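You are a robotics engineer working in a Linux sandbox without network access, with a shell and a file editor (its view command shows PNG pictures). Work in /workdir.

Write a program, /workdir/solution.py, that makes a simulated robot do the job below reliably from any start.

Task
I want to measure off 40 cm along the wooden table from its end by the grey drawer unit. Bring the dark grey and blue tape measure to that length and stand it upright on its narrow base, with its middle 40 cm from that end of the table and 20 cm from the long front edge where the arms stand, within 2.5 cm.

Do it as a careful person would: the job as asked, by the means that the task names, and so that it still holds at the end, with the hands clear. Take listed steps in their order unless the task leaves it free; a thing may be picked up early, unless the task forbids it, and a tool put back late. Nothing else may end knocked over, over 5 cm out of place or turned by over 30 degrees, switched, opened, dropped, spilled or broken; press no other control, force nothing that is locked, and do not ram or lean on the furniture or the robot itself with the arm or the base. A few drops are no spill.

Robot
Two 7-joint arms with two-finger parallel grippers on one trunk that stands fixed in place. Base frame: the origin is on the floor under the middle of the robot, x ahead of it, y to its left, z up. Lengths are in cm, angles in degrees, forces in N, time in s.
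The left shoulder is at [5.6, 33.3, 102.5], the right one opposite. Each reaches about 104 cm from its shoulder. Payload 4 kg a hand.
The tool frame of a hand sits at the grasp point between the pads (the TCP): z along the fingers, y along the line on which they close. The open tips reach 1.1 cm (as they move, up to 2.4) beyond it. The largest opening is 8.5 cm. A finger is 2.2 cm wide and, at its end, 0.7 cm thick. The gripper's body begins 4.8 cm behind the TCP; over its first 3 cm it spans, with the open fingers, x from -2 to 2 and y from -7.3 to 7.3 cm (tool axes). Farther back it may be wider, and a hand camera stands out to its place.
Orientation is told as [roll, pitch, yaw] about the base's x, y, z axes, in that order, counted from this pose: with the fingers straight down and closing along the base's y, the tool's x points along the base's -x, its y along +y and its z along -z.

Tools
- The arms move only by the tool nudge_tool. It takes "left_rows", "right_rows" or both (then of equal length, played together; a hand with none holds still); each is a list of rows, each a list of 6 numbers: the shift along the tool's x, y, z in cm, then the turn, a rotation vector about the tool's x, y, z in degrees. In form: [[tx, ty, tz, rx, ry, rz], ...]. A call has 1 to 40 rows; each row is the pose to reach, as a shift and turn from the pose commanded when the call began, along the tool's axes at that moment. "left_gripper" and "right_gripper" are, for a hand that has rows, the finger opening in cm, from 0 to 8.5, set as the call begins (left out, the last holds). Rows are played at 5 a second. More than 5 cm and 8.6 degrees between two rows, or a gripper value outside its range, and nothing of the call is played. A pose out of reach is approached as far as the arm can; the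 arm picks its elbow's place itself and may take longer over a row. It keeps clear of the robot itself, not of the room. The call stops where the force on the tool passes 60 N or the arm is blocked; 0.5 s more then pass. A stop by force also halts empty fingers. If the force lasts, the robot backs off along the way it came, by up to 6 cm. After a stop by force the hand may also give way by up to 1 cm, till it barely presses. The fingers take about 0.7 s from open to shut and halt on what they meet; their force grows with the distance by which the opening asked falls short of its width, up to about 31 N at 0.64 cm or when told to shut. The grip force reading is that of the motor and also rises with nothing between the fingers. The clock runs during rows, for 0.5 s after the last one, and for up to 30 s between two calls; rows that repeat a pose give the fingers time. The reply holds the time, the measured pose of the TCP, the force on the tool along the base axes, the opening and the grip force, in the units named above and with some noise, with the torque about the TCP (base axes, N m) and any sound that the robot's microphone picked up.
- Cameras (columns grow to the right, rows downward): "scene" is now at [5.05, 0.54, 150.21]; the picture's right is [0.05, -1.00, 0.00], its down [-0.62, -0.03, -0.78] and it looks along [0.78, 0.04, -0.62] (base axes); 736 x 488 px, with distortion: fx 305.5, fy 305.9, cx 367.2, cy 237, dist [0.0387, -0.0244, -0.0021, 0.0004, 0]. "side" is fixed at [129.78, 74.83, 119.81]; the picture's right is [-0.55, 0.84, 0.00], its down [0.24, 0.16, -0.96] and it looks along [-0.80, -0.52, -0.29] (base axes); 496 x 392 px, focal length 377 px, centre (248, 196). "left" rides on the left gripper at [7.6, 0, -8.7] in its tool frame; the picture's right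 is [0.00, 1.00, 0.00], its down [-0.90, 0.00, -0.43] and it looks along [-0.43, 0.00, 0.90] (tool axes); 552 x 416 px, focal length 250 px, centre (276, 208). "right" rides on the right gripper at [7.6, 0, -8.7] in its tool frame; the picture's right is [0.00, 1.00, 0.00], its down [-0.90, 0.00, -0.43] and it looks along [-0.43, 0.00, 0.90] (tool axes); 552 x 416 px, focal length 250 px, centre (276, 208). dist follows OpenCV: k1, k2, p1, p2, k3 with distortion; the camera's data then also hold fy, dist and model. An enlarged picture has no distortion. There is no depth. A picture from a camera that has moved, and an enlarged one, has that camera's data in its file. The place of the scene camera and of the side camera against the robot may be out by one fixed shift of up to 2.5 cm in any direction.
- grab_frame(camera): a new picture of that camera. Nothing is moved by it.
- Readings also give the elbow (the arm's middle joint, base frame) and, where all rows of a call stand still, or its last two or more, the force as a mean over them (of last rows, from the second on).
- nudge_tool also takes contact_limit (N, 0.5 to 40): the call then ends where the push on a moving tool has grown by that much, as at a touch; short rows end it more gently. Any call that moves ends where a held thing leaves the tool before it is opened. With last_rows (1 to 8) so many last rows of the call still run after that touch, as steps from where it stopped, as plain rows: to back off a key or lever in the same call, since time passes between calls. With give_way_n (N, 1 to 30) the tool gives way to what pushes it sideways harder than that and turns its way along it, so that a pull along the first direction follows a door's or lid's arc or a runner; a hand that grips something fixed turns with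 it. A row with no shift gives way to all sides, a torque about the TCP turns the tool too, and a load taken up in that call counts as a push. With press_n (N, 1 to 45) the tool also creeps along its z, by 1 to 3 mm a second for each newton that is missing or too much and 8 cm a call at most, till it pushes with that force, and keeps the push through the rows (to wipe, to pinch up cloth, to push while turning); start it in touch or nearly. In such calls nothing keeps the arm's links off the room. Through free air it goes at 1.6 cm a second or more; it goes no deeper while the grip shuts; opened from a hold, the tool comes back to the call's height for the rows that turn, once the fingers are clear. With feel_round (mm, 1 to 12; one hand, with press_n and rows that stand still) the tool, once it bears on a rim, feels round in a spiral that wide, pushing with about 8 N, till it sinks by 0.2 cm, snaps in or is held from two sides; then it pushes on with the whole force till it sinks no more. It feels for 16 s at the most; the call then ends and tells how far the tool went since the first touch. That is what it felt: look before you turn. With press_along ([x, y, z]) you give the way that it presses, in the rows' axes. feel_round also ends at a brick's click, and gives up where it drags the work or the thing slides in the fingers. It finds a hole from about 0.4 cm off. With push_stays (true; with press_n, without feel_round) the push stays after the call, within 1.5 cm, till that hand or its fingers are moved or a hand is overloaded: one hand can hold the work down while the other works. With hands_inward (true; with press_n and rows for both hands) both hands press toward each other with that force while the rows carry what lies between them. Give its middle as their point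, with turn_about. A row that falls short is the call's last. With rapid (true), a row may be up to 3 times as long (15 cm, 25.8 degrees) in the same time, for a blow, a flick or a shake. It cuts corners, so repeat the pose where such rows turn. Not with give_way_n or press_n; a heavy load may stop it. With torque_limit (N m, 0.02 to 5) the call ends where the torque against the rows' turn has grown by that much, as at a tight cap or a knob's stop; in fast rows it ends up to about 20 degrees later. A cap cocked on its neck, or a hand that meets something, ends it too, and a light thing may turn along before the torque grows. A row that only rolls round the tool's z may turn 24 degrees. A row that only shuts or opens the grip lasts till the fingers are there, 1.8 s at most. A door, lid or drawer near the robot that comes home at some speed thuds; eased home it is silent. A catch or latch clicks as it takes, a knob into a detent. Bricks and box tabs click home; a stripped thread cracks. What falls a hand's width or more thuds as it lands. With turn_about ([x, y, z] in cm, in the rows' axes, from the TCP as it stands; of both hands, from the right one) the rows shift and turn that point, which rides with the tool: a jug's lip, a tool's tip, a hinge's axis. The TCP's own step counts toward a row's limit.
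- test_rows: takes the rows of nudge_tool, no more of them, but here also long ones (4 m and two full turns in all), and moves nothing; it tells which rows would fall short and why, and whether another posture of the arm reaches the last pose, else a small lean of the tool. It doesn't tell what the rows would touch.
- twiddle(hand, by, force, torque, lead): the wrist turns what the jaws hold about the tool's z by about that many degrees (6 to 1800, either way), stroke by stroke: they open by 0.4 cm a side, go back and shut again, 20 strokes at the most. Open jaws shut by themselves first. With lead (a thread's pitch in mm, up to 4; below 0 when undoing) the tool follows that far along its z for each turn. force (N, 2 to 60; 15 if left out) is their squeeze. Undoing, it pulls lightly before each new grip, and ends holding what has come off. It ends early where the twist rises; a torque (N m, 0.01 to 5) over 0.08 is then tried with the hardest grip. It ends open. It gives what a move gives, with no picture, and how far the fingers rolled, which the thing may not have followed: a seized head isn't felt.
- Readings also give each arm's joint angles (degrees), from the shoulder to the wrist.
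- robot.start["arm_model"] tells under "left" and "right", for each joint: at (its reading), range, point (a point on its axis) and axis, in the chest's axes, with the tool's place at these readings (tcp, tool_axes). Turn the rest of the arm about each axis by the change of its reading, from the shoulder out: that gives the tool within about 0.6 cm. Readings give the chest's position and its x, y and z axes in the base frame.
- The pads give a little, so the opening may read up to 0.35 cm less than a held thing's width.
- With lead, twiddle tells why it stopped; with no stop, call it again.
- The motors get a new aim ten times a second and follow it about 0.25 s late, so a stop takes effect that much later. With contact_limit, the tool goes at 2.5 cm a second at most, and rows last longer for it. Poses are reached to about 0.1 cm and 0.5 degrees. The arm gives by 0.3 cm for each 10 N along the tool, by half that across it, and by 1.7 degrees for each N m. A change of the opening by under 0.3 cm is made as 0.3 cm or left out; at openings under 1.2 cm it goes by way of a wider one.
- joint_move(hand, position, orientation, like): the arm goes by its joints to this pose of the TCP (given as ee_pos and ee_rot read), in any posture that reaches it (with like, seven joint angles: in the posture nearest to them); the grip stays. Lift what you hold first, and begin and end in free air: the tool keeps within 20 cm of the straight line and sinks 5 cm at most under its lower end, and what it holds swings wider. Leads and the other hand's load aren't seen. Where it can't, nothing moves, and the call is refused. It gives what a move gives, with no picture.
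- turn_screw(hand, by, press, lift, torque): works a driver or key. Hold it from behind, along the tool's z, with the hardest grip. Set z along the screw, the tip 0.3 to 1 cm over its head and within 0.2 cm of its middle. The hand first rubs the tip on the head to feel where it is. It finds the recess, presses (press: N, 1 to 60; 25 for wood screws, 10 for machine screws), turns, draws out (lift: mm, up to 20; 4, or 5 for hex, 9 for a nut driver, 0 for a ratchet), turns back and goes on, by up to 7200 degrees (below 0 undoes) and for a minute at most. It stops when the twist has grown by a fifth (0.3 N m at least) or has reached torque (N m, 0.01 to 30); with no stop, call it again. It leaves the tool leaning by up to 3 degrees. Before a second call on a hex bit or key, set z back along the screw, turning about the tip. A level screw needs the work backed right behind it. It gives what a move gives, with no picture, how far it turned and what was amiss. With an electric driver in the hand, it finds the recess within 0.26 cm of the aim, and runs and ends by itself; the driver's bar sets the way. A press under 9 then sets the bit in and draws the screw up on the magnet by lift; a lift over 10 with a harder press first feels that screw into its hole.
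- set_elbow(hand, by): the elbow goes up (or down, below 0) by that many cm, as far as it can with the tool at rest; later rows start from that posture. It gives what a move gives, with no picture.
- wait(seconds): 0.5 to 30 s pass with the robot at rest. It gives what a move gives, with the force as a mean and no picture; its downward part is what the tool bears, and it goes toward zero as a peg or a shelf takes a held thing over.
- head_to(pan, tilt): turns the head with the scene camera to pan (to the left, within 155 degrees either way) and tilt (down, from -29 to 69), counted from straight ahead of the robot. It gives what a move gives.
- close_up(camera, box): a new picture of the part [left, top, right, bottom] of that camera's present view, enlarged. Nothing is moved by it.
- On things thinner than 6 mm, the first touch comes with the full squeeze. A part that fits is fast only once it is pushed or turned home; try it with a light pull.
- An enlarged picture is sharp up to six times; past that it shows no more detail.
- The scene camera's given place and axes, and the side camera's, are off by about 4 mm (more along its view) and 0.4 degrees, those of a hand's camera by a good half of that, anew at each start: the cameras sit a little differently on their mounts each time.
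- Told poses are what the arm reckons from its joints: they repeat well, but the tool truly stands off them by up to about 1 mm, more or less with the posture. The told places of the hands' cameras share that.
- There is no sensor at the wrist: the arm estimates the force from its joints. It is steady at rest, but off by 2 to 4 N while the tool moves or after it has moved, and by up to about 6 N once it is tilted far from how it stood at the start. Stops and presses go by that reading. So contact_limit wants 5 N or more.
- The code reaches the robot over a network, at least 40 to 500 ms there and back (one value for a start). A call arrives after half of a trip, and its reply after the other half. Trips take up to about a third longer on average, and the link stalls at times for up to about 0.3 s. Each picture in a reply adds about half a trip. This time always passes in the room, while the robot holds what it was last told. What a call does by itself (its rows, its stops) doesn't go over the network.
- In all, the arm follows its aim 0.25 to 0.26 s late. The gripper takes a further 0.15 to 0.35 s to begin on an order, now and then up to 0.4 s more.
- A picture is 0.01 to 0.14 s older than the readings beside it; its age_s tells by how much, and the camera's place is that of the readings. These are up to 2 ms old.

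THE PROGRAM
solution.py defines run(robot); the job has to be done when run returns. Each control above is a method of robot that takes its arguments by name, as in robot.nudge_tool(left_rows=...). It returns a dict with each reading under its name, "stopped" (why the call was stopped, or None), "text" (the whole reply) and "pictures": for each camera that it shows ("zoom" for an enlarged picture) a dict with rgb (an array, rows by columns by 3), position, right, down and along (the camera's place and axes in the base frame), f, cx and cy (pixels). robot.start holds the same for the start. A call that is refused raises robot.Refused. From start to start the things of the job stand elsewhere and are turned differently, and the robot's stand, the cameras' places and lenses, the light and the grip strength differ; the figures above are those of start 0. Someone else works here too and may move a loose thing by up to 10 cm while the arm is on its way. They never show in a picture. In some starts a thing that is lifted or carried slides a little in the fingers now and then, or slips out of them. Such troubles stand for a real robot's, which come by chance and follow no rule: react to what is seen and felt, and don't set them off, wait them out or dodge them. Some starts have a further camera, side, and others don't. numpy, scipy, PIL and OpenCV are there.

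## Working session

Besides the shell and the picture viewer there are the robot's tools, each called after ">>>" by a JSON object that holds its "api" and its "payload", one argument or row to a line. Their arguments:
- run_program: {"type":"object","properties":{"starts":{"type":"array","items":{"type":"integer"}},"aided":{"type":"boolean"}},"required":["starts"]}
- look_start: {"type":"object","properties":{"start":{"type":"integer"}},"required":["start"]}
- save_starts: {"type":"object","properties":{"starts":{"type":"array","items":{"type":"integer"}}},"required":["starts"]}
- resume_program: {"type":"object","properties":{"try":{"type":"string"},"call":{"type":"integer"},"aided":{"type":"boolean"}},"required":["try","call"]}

Start 0 reads:
time: 0.0
left_ee_pos: [37.81, 67.84, 100.23]
left_ee_rot: [0.0, 0.0, 0.2]
left_force: [0.0, 0.0, 0.0]
left_wrist_torque: [0.0, 0.0, 0.0]
left_finger_gap: 8.51
left_gripper_force: 0.2
left_joint angles: [-52.8, 24.6, -7.6, 83.5, 3.3, 72.1, -135.3]
left_elbow: [16.11, 47.2, 140.79]
right_ee_pos: [51.85, -16.16, 102.67]
right_ee_rot: [0.0, 0.1, -0.1]
right_force: [0.0, 0.0, 0.0]
right_wrist_torque: [0.0, 0.0, 0.0]
right_finger_gap: 8.51
right_gripper_force: 0.0
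right_joint angles: [-2.7, 30.7, -39.0, 75.8, 19.0, 80.0, 144.4]
right_elbow: [27.0, -34.69, 138.9]
chest position: [0.0, -0.0, 102.48]
chest axes: [[1.0, -0.0002, 0.0], [0.0002, 1.0, 0.0], [0.0, 0.0, 1.0]]
head pan, tilt: [2.9, 38.4]
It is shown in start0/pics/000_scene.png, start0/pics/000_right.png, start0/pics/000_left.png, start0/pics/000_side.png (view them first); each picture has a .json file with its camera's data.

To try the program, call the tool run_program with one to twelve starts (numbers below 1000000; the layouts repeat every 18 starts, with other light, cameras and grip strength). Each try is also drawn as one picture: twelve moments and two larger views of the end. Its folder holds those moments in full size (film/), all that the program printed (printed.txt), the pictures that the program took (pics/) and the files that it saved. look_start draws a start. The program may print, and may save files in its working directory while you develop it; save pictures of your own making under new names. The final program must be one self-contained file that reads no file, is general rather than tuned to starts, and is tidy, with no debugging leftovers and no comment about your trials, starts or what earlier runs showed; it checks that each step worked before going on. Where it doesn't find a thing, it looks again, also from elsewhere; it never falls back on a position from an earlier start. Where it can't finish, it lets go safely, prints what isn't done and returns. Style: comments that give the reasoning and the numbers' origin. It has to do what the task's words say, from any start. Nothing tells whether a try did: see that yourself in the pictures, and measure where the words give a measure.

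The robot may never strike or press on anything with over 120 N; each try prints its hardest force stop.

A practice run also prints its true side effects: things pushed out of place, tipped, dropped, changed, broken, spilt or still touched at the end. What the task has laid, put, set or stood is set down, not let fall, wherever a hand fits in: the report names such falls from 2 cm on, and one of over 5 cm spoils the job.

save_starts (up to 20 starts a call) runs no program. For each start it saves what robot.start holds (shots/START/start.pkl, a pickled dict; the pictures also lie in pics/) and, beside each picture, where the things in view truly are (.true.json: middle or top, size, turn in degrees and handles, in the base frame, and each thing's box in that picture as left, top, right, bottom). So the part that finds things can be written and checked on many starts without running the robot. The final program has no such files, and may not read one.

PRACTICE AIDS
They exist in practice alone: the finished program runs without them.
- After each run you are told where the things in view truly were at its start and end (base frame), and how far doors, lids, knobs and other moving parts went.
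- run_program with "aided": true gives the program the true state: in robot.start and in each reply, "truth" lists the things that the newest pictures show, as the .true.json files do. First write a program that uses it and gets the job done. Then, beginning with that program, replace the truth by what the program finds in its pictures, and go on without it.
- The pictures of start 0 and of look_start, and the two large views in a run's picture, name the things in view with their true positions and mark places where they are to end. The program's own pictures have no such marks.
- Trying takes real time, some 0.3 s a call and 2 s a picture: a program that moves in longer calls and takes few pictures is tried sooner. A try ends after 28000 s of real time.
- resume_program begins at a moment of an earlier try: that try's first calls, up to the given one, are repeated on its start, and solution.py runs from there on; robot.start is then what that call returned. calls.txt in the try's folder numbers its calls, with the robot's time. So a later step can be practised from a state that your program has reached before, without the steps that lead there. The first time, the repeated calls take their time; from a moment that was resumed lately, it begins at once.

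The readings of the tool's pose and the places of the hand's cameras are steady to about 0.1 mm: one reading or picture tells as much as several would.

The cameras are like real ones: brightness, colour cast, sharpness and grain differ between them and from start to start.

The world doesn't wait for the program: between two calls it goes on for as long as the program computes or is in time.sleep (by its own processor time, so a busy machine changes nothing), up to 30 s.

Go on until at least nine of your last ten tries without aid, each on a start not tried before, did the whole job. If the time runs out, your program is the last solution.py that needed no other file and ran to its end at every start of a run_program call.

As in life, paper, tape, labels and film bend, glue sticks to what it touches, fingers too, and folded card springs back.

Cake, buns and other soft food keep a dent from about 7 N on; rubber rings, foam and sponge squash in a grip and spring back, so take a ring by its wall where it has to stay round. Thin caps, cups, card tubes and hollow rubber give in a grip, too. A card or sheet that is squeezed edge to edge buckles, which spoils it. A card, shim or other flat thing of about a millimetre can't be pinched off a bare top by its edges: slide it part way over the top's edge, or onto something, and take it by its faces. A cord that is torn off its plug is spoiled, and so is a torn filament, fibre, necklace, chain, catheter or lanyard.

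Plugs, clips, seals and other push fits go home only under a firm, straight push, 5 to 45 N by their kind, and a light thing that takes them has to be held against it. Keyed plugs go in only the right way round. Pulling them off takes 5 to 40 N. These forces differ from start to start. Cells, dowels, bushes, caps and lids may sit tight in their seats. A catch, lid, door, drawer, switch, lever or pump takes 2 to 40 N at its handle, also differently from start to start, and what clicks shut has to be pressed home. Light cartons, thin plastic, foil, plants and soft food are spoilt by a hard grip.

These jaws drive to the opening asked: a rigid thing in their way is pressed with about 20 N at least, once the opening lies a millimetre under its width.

```bash
cd /workdir; ls -laR . | head -50; cat start0/pics/*.json
```

```text
.:
total 16
drwxr-xr-x  4 agent agent 4096 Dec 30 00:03 .
drwxr-xr-x 22 root  root  4096 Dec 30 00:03 ..
drwxr-xr-x  2 agent agent 4096 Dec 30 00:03 pics
drwxr-xr-x  3 agent agent 4096 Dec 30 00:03 start0

./pics:
total 8
drwxr-xr-x 2 agent agent 4096 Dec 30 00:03 .
drwxr-xr-x 4 agent agent 4096 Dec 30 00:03 ..

./start0:
total 12
drwxr-xr-x 3 agent agent 4096 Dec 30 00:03 .
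drwxr-xr-x 4 agent agent 4096 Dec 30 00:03 ..
drwxr-xr-x 2 agent agent 4096 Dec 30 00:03 pics

./start0/pics:
total 1300
drwxr-xr-x 2 agent agent   4096 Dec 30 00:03 .
drwxr-xr-x 3 agent agent   4096 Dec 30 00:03 ..
-rw-r--r-- 1 agent agent    192 Jan  1  1970 000_left.json
-rw-r--r-- 1 agent agent 326228 Jan  1  1970 000_left.png
-rw-r--r-- 1 agent agent    191 Jan  1  1970 000_right.json
-rw-r--r-- 1 agent agent 263196 Jan  1  1970 000_right.png
-rw-r--r-- 1 agent agent    272 Jan  1  1970 000_scene.json
-rw-r--r-- 1 agent agent 429967 Jan  1  1970 000_scene.png
-rw-r--r-- 1 agent agent    197 Jan  1  1970 000_side.json
-rw-r--r-- 1 agent agent 279162 Jan  1  1970 000_side.png
{"position": [30.25, 67.82, 108.94], "right": [-0.0037, 1.0, -0.0009], "down": [0.9023, 0.0038, 0.431], "along": [0.431, 0.0007, -0.9023], "f": 250.4, "cx": 276.0, "cy": 208.0, "age_s": 0.045}{"position": [44.42, -16.1, 111.42], "right": [0.0003, 1.0, -0.0007], "down": [0.9032, 0.0, 0.4293], "along": [0.4293, -0.0008, -0.9032], "f": 250.4, "cx": 276.0, "cy": 208.0, "age_s": 0.019}{"position": [5.05, 0.54, 150.21], "right": [0.0501, -0.9987, 0.0], "down": [-0.621, -0.0312, -0.7832], "along": [0.7822, 0.0392, -0.6218], "f": 305.5, "cx": 367.2, "cy": 237.0, "fy": 305.9, "dist": [0.0387, -0.0244, -0.0021, 0.0004, 0], "model": "radial", "age_s": 0.033}{"position": [129.78, 74.83, 119.81], "right": [-0.5489, 0.8359, 0.0], "down": [0.2447, 0.1607, -0.9562], "along": [-0.7992, -0.5249, -0.2928], "f": 377.0, "cx": 248.0, "cy": 196.0, "age_s": 0.021}
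```

View /workdir/start0/pics/000_scene.png

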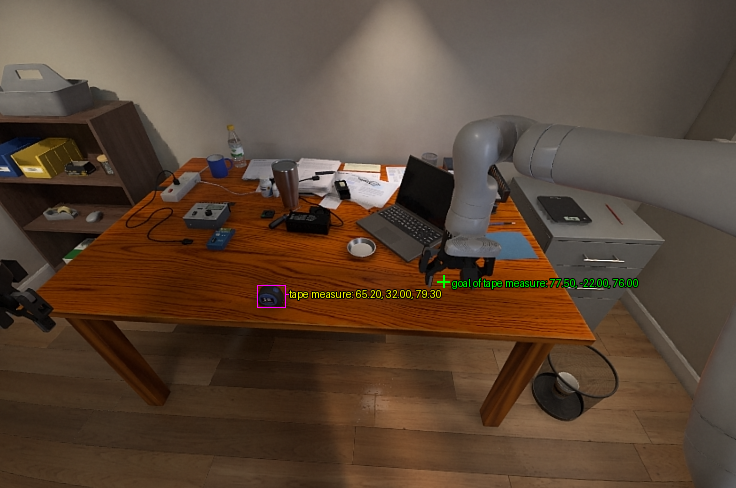

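View /workdir/start0/pics/000_right.png

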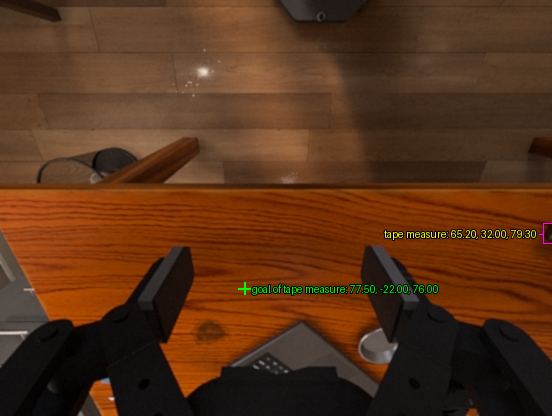

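View /workdir/start0/pics/000_left.png

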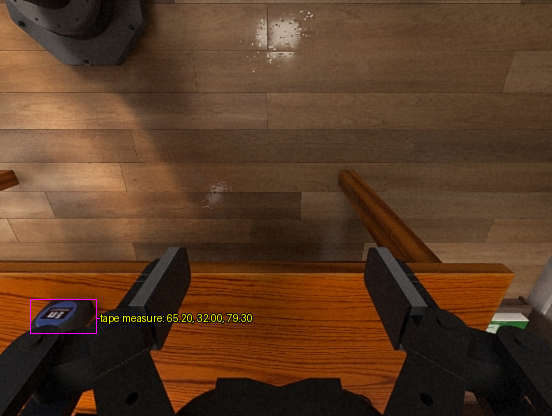

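View /workdir/start0/pics/000_side.png

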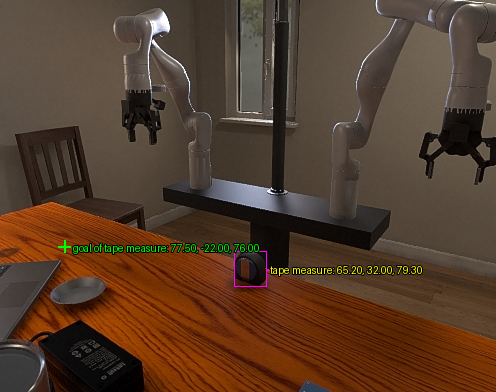

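>>> {"api": "save_starts", "payload": {
  "starts": [0,1,2,3,4,5,6,7,8,9,10,11,12,13,14,15,16,17]
}}

```text
shots/0: start.pkl, pics/000_scene.true.json, pics/000_right.true.json, pics/000_left.true.json, pics/000_side.true.json
shots/1: start.pkl, pics/000_scene.true.json, pics/000_right.true.json, pics/000_left.true.json, pics/000_side.true.json
shots/2: start.pkl, pics/000_scene.true.json, pics/000_right.true.json, pics/000_left.true.json, pics/000_side.true.json
shots/3: start.pkl, pics/000_scene.true.json, pics/000_right.true.json, pics/000_left.true.json, pics/000_side.true.json
shots/4: start.pkl, pics/000_scene.true.json, pics/000_right.true.json, pics/000_left.true.json, pics/000_side.true.json
shots/5: start.pkl, pics/000_scene.true.json, pics/000_right.true.json, pics/000_left.true.json, pics/000_side.true.json
shots/6: start.pkl, pics/000_scene.true.json, pics/000_right.true.json, pics/000_left.true.json, pics/000_side.true.json
shots/7: start.pkl, pics/000_scene.true.json, pics/000_right.true.json, pics/000_left.true.json, pics/000_side.true.json
shots/8: start.pkl, pics/000_scene.true.json, pics/000_right.true.json, pics/000_left.true.json, pics/000_side.true.json
shots/9: start.pkl, pics/000_scene.true.json, pics/000_right.true.json, pics/000_left.true.json, pics/000_side.true.json
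shots/10: start.pkl, pics/000_scene.true.json, pics/000_right.true.json, pics/000_left.true.json, pics/000_side.true.json
shots/11: start.pkl, pics/000_scene.true.json, pics/000_right.true.json, pics/000_left.true.json, pics/000_side.true.json
shots/12: start.pkl, pics/000_scene.true.json, pics/000_right.true.json, pics/000_left.true.json, pics/000_side.true.json
shots/13: start.pkl, pics/000_scene.true.json, pics/000_right.true.json, pics/000_left.true.json, pics/000_side.true.json
shots/14: start.pkl, pics/000_scene.true.json, pics/000_right.true.json, pics/000_left.true.json, pics/000_side.true.json
shots/15: start.pkl, pics/000_scene.true.json, pics/000_right.true.json, pics/000_left.true.json, pics/000_side.true.json
shots/16: start.pkl, pics/000_scene.true.json, pics/000_right.true.json, pics/000_left.true.json, pics/000_side.true.json
shots/17: start.pkl, pics/000_scene.true.json, pics/000_right.true.json, pics/000_left.true.json, pics/000_side.true.json
```

```bash
cd /workdir; nproc; free -g; python3 -c "import cv2,scipy,numpy,sys;print(cv2.__version__,scipy.__version__,numpy.__version__,sys.version)"; pip list 2>/dev/null
```

```text
2
               total        used        free      shared  buff/cache   available
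Mem:               3           0           3           0           0           3
Swap:              0           0           0
4.12.0 1.16.1 2.3.5 3.13.15 (main, Aug  5 2026, 12:25:43) [GCC 15.3.0]
```

```bash
cd /workdir; ls -R shots/0; cat shots/0/pics/*.true.json; echo; python3 -c "
import pickle
d=pickle.load(open('shots/0/start.pkl','rb'))
def sh(d,i=0):
    for k,v in d.items():
        if isinstance(v,dict): print(' '*i,k); sh(v,i+2)
        elif hasattr(v,'shape'): print(' '*i,k,v.shape)
        else: print(' '*i,k,repr(v))
sh(d)
"; for i in $(seq 0 17); do echo $i; cat shots/$i/pics/000_scene.true.json; echo; done
```

```text
shots/0:
pics
start.pkl

shots/0/pics:
000_left.json
000_left.png
000_left.true.json
000_right.json
000_right.png
000_right.true.json
000_scene.json
000_scene.png
000_scene.true.json
000_side.json
000_side.png
000_side.true.json
{"time_s": 0.0, "things": [{"name": "tape measure", "centre": [65.2, 32.0, 79.3], "size": [7.2, 3.2, 6.7], "yaw": -90.0, "tilt": 1, "foot_top_z": [76.0, 82.7], "box": [30, 299, 96, 333]}, {"name": "table front", "top": [71.5, 23.0, 76.0], "size": [120.0, 23.0], "yaw": -90.0}]}{"time_s": 0.0, "things": [{"name": "tape measure", "centre": [65.2, 32.0, 79.3], "size": [7.2, 3.2, 6.7], "yaw": -90.0, "tilt": 1, "foot_top_z": [76.0, 82.7], "box": [543, 223, 552, 243]}, {"name": "table front", "top": [71.5, 23.0, 76.0], "size": [120.0, 23.0], "yaw": -90.0}]}{"time_s": 0.0, "things": [{"name": "tape measure", "centre": [65.2, 32.0, 79.3], "size": [7.2, 3.2, 6.7], "yaw": -90.0, "tilt": 1, "foot_top_z": [76.0, 82.7], "box": [257, 285, 285, 307]}, {"name": "table front", "top": [71.5, 23.0, 76.0], "size": [120.0, 23.0], "yaw": -90.0}]}{"time_s": 0.0, "things": [{"name": "tape measure", "centre": [65.2, 32.0, 79.3], "size": [7.2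, 3.2, 6.7], "yaw": -90.0, "tilt": 1, "foot_top_z": [76.0, 82.7], "box": [234, 251, 266, 286]}, {"name": "table front", "top": [71.5, 23.0, 76.0], "size": [120.0, 23.0], "yaw": -90.0}]}
 stopped None
 text 'time: 0.0\nleft_ee_pos: [37.81, 67.84, 100.23]\nleft_ee_rot: [0.0, 0.0, 0.2]\nleft_force: [0.0, 0.0, 0.0]\nleft_wrist_torque: [0.0, 0.0, 0.0]\nleft_finger_gap: 8.51\nleft_gripper_force: 0.2\nleft_joint angles: [-52.8, 24.6, -7.6, 83.5, 3.3, 72.1, -135.3]\nleft_elbow: [16.11, 47.2, 140.79]\nright_ee_pos: [51.85, -16.16, 102.67]\nright_ee_rot: [0.0, 0.1, -0.1]\nright_force: [0.0, 0.0, 0.0]\nright_wrist_torque: [0.0, 0.0, 0.0]\nright_finger_gap: 8.51\nright_gripper_force: 0.0\nright_joint angles: [-2.7, 30.7, -39.0, 75.8, 19.0, 80.0, 144.4]\nright_elbow: [27.0, -34.69, 138.9]\nchest position: [0.0, -0.0, 102.48]\nchest axes: [[1.0, -0.0002, 0.0], [0.0002, 1.0, 0.0], [0.0, 0.0, 1.0]]\nhead pan, tilt: [2.9, 38.4]'
 time 0.0
 left_ee_pos [37.81, 67.84, 100.23]
 left_ee_rot [0.0, 0.0, 0.2]
 left_force [0.0, 0.0, 0.0]
 left_wrist_torque [0.0, 0.0, 0.0]
 left_finger_gap 8.51
 left_gripper_force 0.2
 left_joint angles [-52.8, 24.6, -7.6, 83.5, 3.3, 72.1, -135.3]
 left_elbow [16.11, 47.2, 140.79]
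 right_ee_pos [51.85, -16.16, 102.67]
 right_ee_rot [0.0, 0.1, -0.1]
 right_force [0.0, 0.0, 0.0]
 right_wrist_torque [0.0, 0.0, 0.0]
 right_finger_gap 8.51
 right_gripper_force 0.0
 right_joint angles [-2.7, 30.7, -39.0, 75.8, 19.0, 80.0, 144.4]
 right_elbow [27.0, -34.69, 138.9]
 chest position [0.0, -0.0, 102.48]
 chest axes [[1.0, -0.0002, 0.0], [0.0002, 1.0, 0.0], [0.0, 0.0, 1.0]]
 head pan, tilt [2.9, 38.4]
 pictures
   scene
     position (3,)
     right (3,)
     down (3,)
     along (3,)
     f 305.5
     cx 367.2
     cy 237.0
     fy 305.9
     dist (5,)
     model 'radial'
     age_s 0.033
     rgb (488, 736, 3)
   right
     position (3,)
     right (3,)
     down (3,)
     along (3,)
     f 250.4
     cx 276.0
     cy 208.0
     age_s 0.019
     rgb (416, 552, 3)
   left
     position (3,)
     right (3,)
     down (3,)
     along (3,)
     f 250.4
     cx 276.0
     cy 208.0
     age_s 0.045
     rgb (416, 552, 3)
   side
     position (3,)
     right (3,)
     down (3,)
     along (3,)
     f 377.0
     cx 248.0
     cy 196.0
     age_s 0.021
     rgb (392, 496, 3)
 arm_model
   left
     at [-52.82, 24.57, -7.63, 83.55, 3.29, 72.08, -135.33]
     range [[-175.0, 175.0], [-126.0, 126.0], [-175.0, 175.0], [2.0, 145.0], [-175.0, 175.0], [-117.0, 117.0], [-175.0, 175.0]]
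     point [[6.0, 33.0, -12.84], [5.57, 33.32, 0.0], [10.35, 40.68, 19.13], [16.09, 47.2, 38.3], [30.61, 60.75, 31.93], [37.77, 67.85, 28.68], [37.79, 67.83, 11.93]]
     axis [[0.0, 0.0, -1.0], [-0.7967, 0.6043, 0.0], [0.2512, 0.3312, 0.9095], [-0.7167, 0.6952, -0.0552], [0.6747, 0.6711, -0.3073], [-0.7054, 0.7088, -0.0005], [0.0007, 0.0, -1.0]]
     slides [False, False, False, False, False, False, False]
     tcp [37.8, 67.83, -2.27]
     tool_axes [[-1.0, -0.0033, -0.0007], [-0.0033, 1.0, 0.0], [0.0007, 0.0, -1.0]]
   right
     at [-2.73, 30.65, -39.0, 75.83, 18.98, 80.04, 144.4]
     range [[-175.0, 175.0], [-126.0, 126.0], [-175.0, 175.0], [2.0, 145.0], [-175.0, 175.0], [-117.0, 117.0], [-175.0, 175.0]]
     point [[6.0, -33.0, -12.84], [5.97, -33.54, 0.0], [16.66, -34.68, 18.1], [27.05, -34.68, 36.4], [43.43, -22.24, 32.99], [51.91, -16.16, 31.15], [51.88, -16.14, 14.4]]
     axis [[0.0, 0.0, 1.0], [0.0476, 0.9989, 0.0], [-0.5093, 0.0243, -0.8603], [-0.5037, 0.8021, 0.3208], [-0.8012, -0.5727, 0.1737], [-0.5814, 0.8136, 0.0005], [0.0009, 0.0, 1.0]]
     slides [False, False, False, False, False, False, False]
     tcp [51.87, -16.14, 0.2]
     tool_axes [[-1.0, 0.0009, 0.0009], [0.0009, 1.0, 0.0], [-0.0009, 0.0, -1.0]]
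0
{"time_s": 0.0, "things": [{"name": "tape measure", "centre": [65.2, 32.0, 79.3], "size": [7.2, 3.2, 6.7], "yaw": -90.0, "tilt": 1, "foot_top_z": [76.0, 82.7], "box": [257, 285, 285, 307]}, {"name": "table front", "top": [71.5, 23.0, 76.0], "size": [120.0, 23.0], "yaw": -90.0}]}
1
{"time_s": 0.0, "things": [{"name": "tape measure", "centre": [62.1, 12.9, 79.3], "size": [7.2, 3.2, 6.7], "yaw": -90.0, "tilt": 1, "foot_top_z": [76.0, 82.7], "box": [298, 294, 325, 317]}, {"name": "table front", "top": [71.5, 28.0, 76.0], "size": [120.0, 23.0], "yaw": -90.0}]}
2
{"time_s": 0.0, "things": [{"name": "tape measure", "centre": [68.3, 22.5, 79.3], "size": [7.2, 3.2, 6.7], "yaw": -90.0, "tilt": 1, "foot_top_z": [76.0, 82.7], "box": [197, 189, 232, 215]}, {"name": "table front", "top": [76.5, 23.0, 76.0], "size": [120.0, 23.0], "yaw": -90.0}]}
3
{"time_s": 0.0, "things": [{"name": "tape measure", "centre": [74.1, 45.8, 79.3], "size": [7.2, 3.2, 6.7], "yaw": -90.0, "tilt": 1, "foot_top_z": [76.0, 82.7], "box": [212, 274, 244, 299]}, {"name": "table front", "top": [81.5, 33.0, 76.0], "size": [120.0, 23.0], "yaw": -90.0}]}
4
{"time_s": 0.0, "things": [{"name": "tape measure", "centre": [73.4, 21.2, 79.3], "size": [7.2, 3.2, 6.7], "yaw": -90.0, "tilt": 1, "foot_top_z": [76.0, 82.7], "box": [359, 182, 385, 208]}, {"name": "table front", "top": [76.5, 33.0, 76.0], "size": [120.0, 23.0], "yaw": -90.0}]}
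5
{"time_s": 0.0, "things": [{"name": "tape measure", "centre": [75.7, 43.8, 79.3], "size": [7.2, 3.2, 6.7], "yaw": -90.0, "tilt": 1, "foot_top_z": [76.0, 82.7], "box": [253, 261, 281, 285]}, {"name": "table front", "top": [81.5, 33.0, 76.0], "size": [120.0, 23.0], "yaw": -90.0}]}
6
{"time_s": 0.0, "things": [{"name": "tape measure", "centre": [66.0, 1.8, 79.3], "size": [7.2, 3.2, 6.7], "yaw": -90.0, "tilt": 1, "foot_top_z": [76.0, 82.7], "box": [243, 326, 279, 359]}, {"name": "table front", "top": [76.5, 28.0, 76.0], "size": [120.0, 23.0], "yaw": -90.0}]}
7
{"time_s": 0.0, "things": [{"name": "tape measure", "centre": [64.4, 32.1, 79.3], "size": [7.2, 3.2, 6.7], "yaw": -90.0, "tilt": 1, "foot_top_z": [76.0, 82.7], "box": [173, 284, 210, 312]}, {"name": "table front", "top": [76.5, 23.0, 76.0], "size": [120.0, 23.0], "yaw": -90.0}]}
8
{"time_s": 0.0, "things": [{"name": "tape measure", "centre": [77.8, 30.5, 79.3], "size": [7.2, 3.2, 6.7], "yaw": -90.0, "tilt": 1, "foot_top_z": [76.0, 82.7], "box": [251, 136, 280, 163]}, {"name": "table front", "top": [81.5, 28.0, 76.0], "size": [120.0, 23.0], "yaw": -90.0}]}
9
{"time_s": 0.0, "things": [{"name": "tape measure", "centre": [80.4, 41.5, 79.3], "size": [7.2, 3.2, 6.7], "yaw": -90.0, "tilt": 1, "foot_top_z": [76.0, 82.7], "box": [239, 257, 266, 280]}, {"name": "table front", "top": [76.5, 33.0, 76.0], "size": [120.0, 23.0], "yaw": -90.0}]}
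10
{"time_s": 0.0, "things": [{"name": "tape measure", "centre": [71.4, 33.1, 79.3], "size": [7.2, 3.2, 6.7], "yaw": -90.0, "tilt": 1, "foot_top_z": [76.0, 82.7], "box": [177, 158, 215, 188]}, {"name": "table front", "top": [76.5, 33.0, 76.0], "size": [120.0, 23.0], "yaw": -90.0}]}
11
{"time_s": 0.0, "things": [{"name": "tape measure", "centre": [70.3, 7.6, 79.3], "size": [7.2, 3.2, 6.7], "yaw": -90.0, "tilt": 1, "foot_top_z": [76.0, 82.7], "box": [222, 306, 254, 335]}, {"name": "table front", "top": [76.5, 23.0, 76.0], "size": [120.0, 23.0], "yaw": -90.0}]}
12
{"time_s": 0.0, "things": [{"name": "tape measure", "centre": [70.3, 20.4, 79.3], "size": [7.2, 3.2, 6.7], "yaw": -90.0, "tilt": 1, "foot_top_z": [76.0, 82.7], "box": [253, 159, 286, 187]}, {"name": "table front", "top": [76.5, 33.0, 76.0], "size": [120.0, 23.0], "yaw": -90.0}]}
13
{"time_s": 0.0, "things": [{"name": "tape measure", "centre": [69.8, -3.1, 79.3], "size": [7.2, 3.2, 6.7], "yaw": -90.0, "tilt": 1, "foot_top_z": [76.0, 82.7], "box": [368, 310, 398, 336]}, {"name": "table front", "top": [76.5, 28.0, 76.0], "size": [120.0, 23.0], "yaw": -90.0}]}
14
{"time_s": 0.0, "things": [{"name": "tape measure", "centre": [74.6, 5.8, 79.3], "size": [7.2, 3.2, 6.7], "yaw": -90.0, "tilt": 1, "foot_top_z": [76.0, 82.7], "box": [215, 257, 248, 286]}, {"name": "table front", "top": [71.5, 23.0, 76.0], "size": [120.0, 23.0], "yaw": -90.0}]}
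15
{"time_s": 0.0, "things": [{"name": "tape measure", "centre": [68.7, 10.0, 79.3], "size": [7.2, 3.2, 6.7], "yaw": -90.0, "tilt": 1, "foot_top_z": [76.0, 82.7], "box": [203, 342, 237, 372]}, {"name": "table front", "top": [76.5, 28.0, 76.0], "size": [120.0, 23.0], "yaw": -90.0}]}
16
{"time_s": 0.0, "things": [{"name": "tape measure", "centre": [85.8, 11.2, 79.3], "size": [7.2, 3.2, 6.7], "yaw": -90.0, "tilt": 1, "foot_top_z": [76.0, 82.7], "box": [349, 209, 371, 229]}, {"name": "table front", "top": [81.5, 33.0, 76.0], "size": [120.0, 23.0], "yaw": -90.0}]}
17
{"time_s": 0.0, "things": [{"name": "tape measure", "centre": [88.6, 32.4, 79.3], "size": [7.2, 3.2, 6.7], "yaw": -90.0, "tilt": 1, "foot_top_z": [76.0, 82.7], "box": [154, 243, 188, 270]}, {"name": "table front", "top": [81.5, 23.0, 76.0], "size": [120.0, 23.0], "yaw": -90.0}]}
```

```bash
cd /workdir; mkdir -p dev; cat > dev/mont.py <<'E'
import pickle,cv2,numpy as np
for g in range(3):
    ims=[]
    for i in range(g*6,g*6+6):
        d=pickle.load(open(f'shots/{i}/start.pkl','rb'))
        im=d['pictures']['scene']['rgb'][:,:,::-1].copy()
        p=d['pictures']['scene']
        print(i,im.shape,p['position'],p['f'],d['head pan, tilt'],d['left_ee_pos'],d['left_ee_rot'],d['right_ee_pos'],d['right_ee_rot'],d['chest position'],d['pictures']['left']['rgb'].shape,d['pictures']['left']['f'],list(d['pictures']))
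        im=cv2.resize(im,(736,488))
        cv2.putText(im,str(i),(10,30),0,1,(0,255,0),2)
        ims.append(im)
    cv2.imwrite(f'dev/m{g}.png',np.vstack([np.hstack(ims[k:k+2]) for k in (0,2,4)]))
E
python3 dev/mont.py
```

```text
0 (488, 736, 3) [  5.05   0.54 150.21] 305.5 [2.9, 38.4] [37.81, 67.84, 100.23] [0.0, 0.0, 0.2] [51.85, -16.16, 102.67] [0.0, 0.1, -0.1] [0.0, -0.0, 102.48] (416, 552, 3) 250.4 ['scene', 'right', 'left', 'side']
1 (488, 736, 3) [  4.96  -0.38 150.03] 305.4 [-2.1, 39.5] [44.29, 12.54, 103.94] [0.1, -0.1, 0.1] [48.98, -23.53, 100.07] [0.0, 0.0, 0.0] [0.01, 0.02, 102.49] (416, 552, 3) 250.4 ['scene', 'right', 'left', 'side']
2 (488, 736, 3) [  2.73  -2.06 147.24] 341.4 [-13.9, 56.0] [51.1, 18.61, 97.56] [0.0, 0.0, 0.0] [47.73, -25.87, 101.42] [0.0, 0.0, 0.0] [0.0, -0.02, 102.48] (416, 552, 3) 250.4 ['scene', 'right', 'left', 'side']
3 (488, 736, 3) [  5.11   1.05 150.42] 370.9 [5.6, 37.4] [55.73, 43.11, 99.29] [0.1, -0.1, -0.1] [45.64, -4.91, 100.25] [0.0, 0.1, 0.0] [0.0, 0.01, 102.47] (416, 552, 3) 250.4 ['scene', 'right', 'left', 'side']
4 (488, 736, 3) [  3.38   2.39 148.07] 350.5 [14.9, 50.7] [52.94, 26.67, 94.31] [-0.1, -0.1, 0.0] [52.35, -14.6, 100.67] [0.0, 0.0, 0.0] [0.01, 0.01, 102.48] (416, 552, 3) 250.4 ['scene', 'right', 'left', 'side']
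5 (488, 736, 3) [  5.04   1.97 150.53] 360.9 [10.5, 36.7] [47.32, 36.61, 104.95] [0.0, 0.0, 0.0] [45.23, -8.35, 103.9] [0.0, 0.0, -0.1] [0.02, 0.0, 102.47] (416, 552, 3) 250.4 ['scene', 'right', 'left', 'side']
6 (488, 736, 3) [  4.66  -3.35 150.49] 384.9 [-18.1, 37.0] [43.67, 14.21, 104.86] [-0.1, 0.1, 0.0] [52.08, -34.97, 100.04] [0.0, -0.1, 0.0] [-0.02, -0.0, 102.48] (416, 552, 3) 250.4 ['scene', 'right', 'left', 'side']
7 (488, 736, 3) [  4.41  -1.77 149.31] 351.7 [-10.0, 43.4] [48.33, 24.83, 99.39] [0.1, 0.0, 0.0] [52.3, -14.96, 95.1] [0.0, -0.1, 0.0] [0.02, 0.0, 102.46] (416, 552, 3) 250.4 ['scene', 'right', 'left', 'side']
8 (488, 736, 3) [  3.05   0.35 147.33] 370.9 [2.4, 55.4] [54.8, 30.47, 96.22] [0.0, 0.0, 0.0] [44.47, -11.6, 104.36] [0.0, 0.0, 0.0] [-0.02, 0.0, 102.49] (416, 552, 3) 250.4 ['scene', 'right', 'left', 'side']
9 (488, 736, 3) [  5.12   0.48 150.35] 325.0 [2.6, 37.7] [49.24, 38.83, 102.95] [0.0, -0.1, 0.0] [45.51, -6.5, 96.38] [0.0, 0.0, 0.1] [0.0, -0.0, 102.48] (416, 552, 3) 250.4 ['scene', 'right', 'left', 'side']
10 (488, 736, 3) [  2.96  -0.8  147.27] 389.7 [-5.4, 55.8] [45.41, 29.85, 102.68] [0.0, 0.0, 0.0] [45.1, -9.01, 105.03] [0.0, 0.0, 0.0] [-0.02, 0.0, 102.48] (416, 552, 3) 250.4 ['scene', 'right', 'left', 'side']
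11 (488, 736, 3) [  4.41  -3.89 150.4 ] 324.5 [-21.3, 37.4] [52.19, 15.27, 101.58] [0.1, 0.0, 0.0] [49.7, -22.02, 101.44] [0.0, 0.0, -0.1] [0.01, 0.0, 102.47] (416, 552, 3) 250.4 ['scene', 'right', 'left', 'side']
12 (488, 736, 3) [  3.01  -0.53 147.29] 379.2 [-3.6, 55.7] [38.34, 67.46, 97.05] [0.2, 0.1, 0.1] [50.23, -20.86, 98.77] [0.0, 0.0, -0.1] [-0.0, 0.01, 102.48] (416, 552, 3) 250.4 ['scene', 'right', 'left', 'side']
13 (488, 736, 3) [ 5.3200e+00 -8.0000e-02  1.5076e+02] 382.8 [-0.5, 35.5] [52.79, 12.88, 98.82] [0.0, 0.0, 0.0] [46.43, -28.2, 104.62] [0.0, 0.0, 0.0] [-0.0, -0.0, 102.49] (416, 552, 3) 250.4 ['scene', 'right', 'left', 'side']
14 (488, 736, 3) [  3.89  -3.72 149.36] 360.0 [-21.4, 43.1] [51.05, 18.59, 103.18] [0.0, 0.0, 0.0] [53.82, -32.15, 97.9] [0.0, 0.0, 0.0] [-0.01, -0.0, 102.47] (416, 552, 3) 250.4 ['scene', 'right', 'left', 'side']
15 (488, 736, 3) [  4.52  -4.34 151.  ] 324.3 [-23.2, 34.3] [52.28, 14.88, 99.98] [0.0, 0.0, 0.0] [50.04, -21.24, 98.85] [0.0, 0.0, 0.0] [0.0, 0.0, 102.47] (416, 552, 3) 250.4 ['scene', 'right', 'left', 'side']
16 (488, 736, 3) [  4.38   0.95 149.09] 318.7 [5.5, 44.7] [51.86, 26.59, 102.27] [-0.1, 0.0, 0.0] [50.89, -19.06, 98.87] [0.0, 0.0, 0.0] [0.0, -0.0, 102.49] (416, 552, 3) 250.4 ['scene', 'right', 'left', 'side']
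17 (488, 736, 3) [  4.49  -2.45 149.69] 376.9 [-13.6, 41.3] [38.3, 67.63, 101.87] [0.1, -0.1, 0.0] [51.56, -17.08, 96.72] [0.0, 0.0, 0.0] [0.0, -0.01, 102.48] (416, 552, 3) 250.4 ['scene', 'right', 'left', 'side']
```

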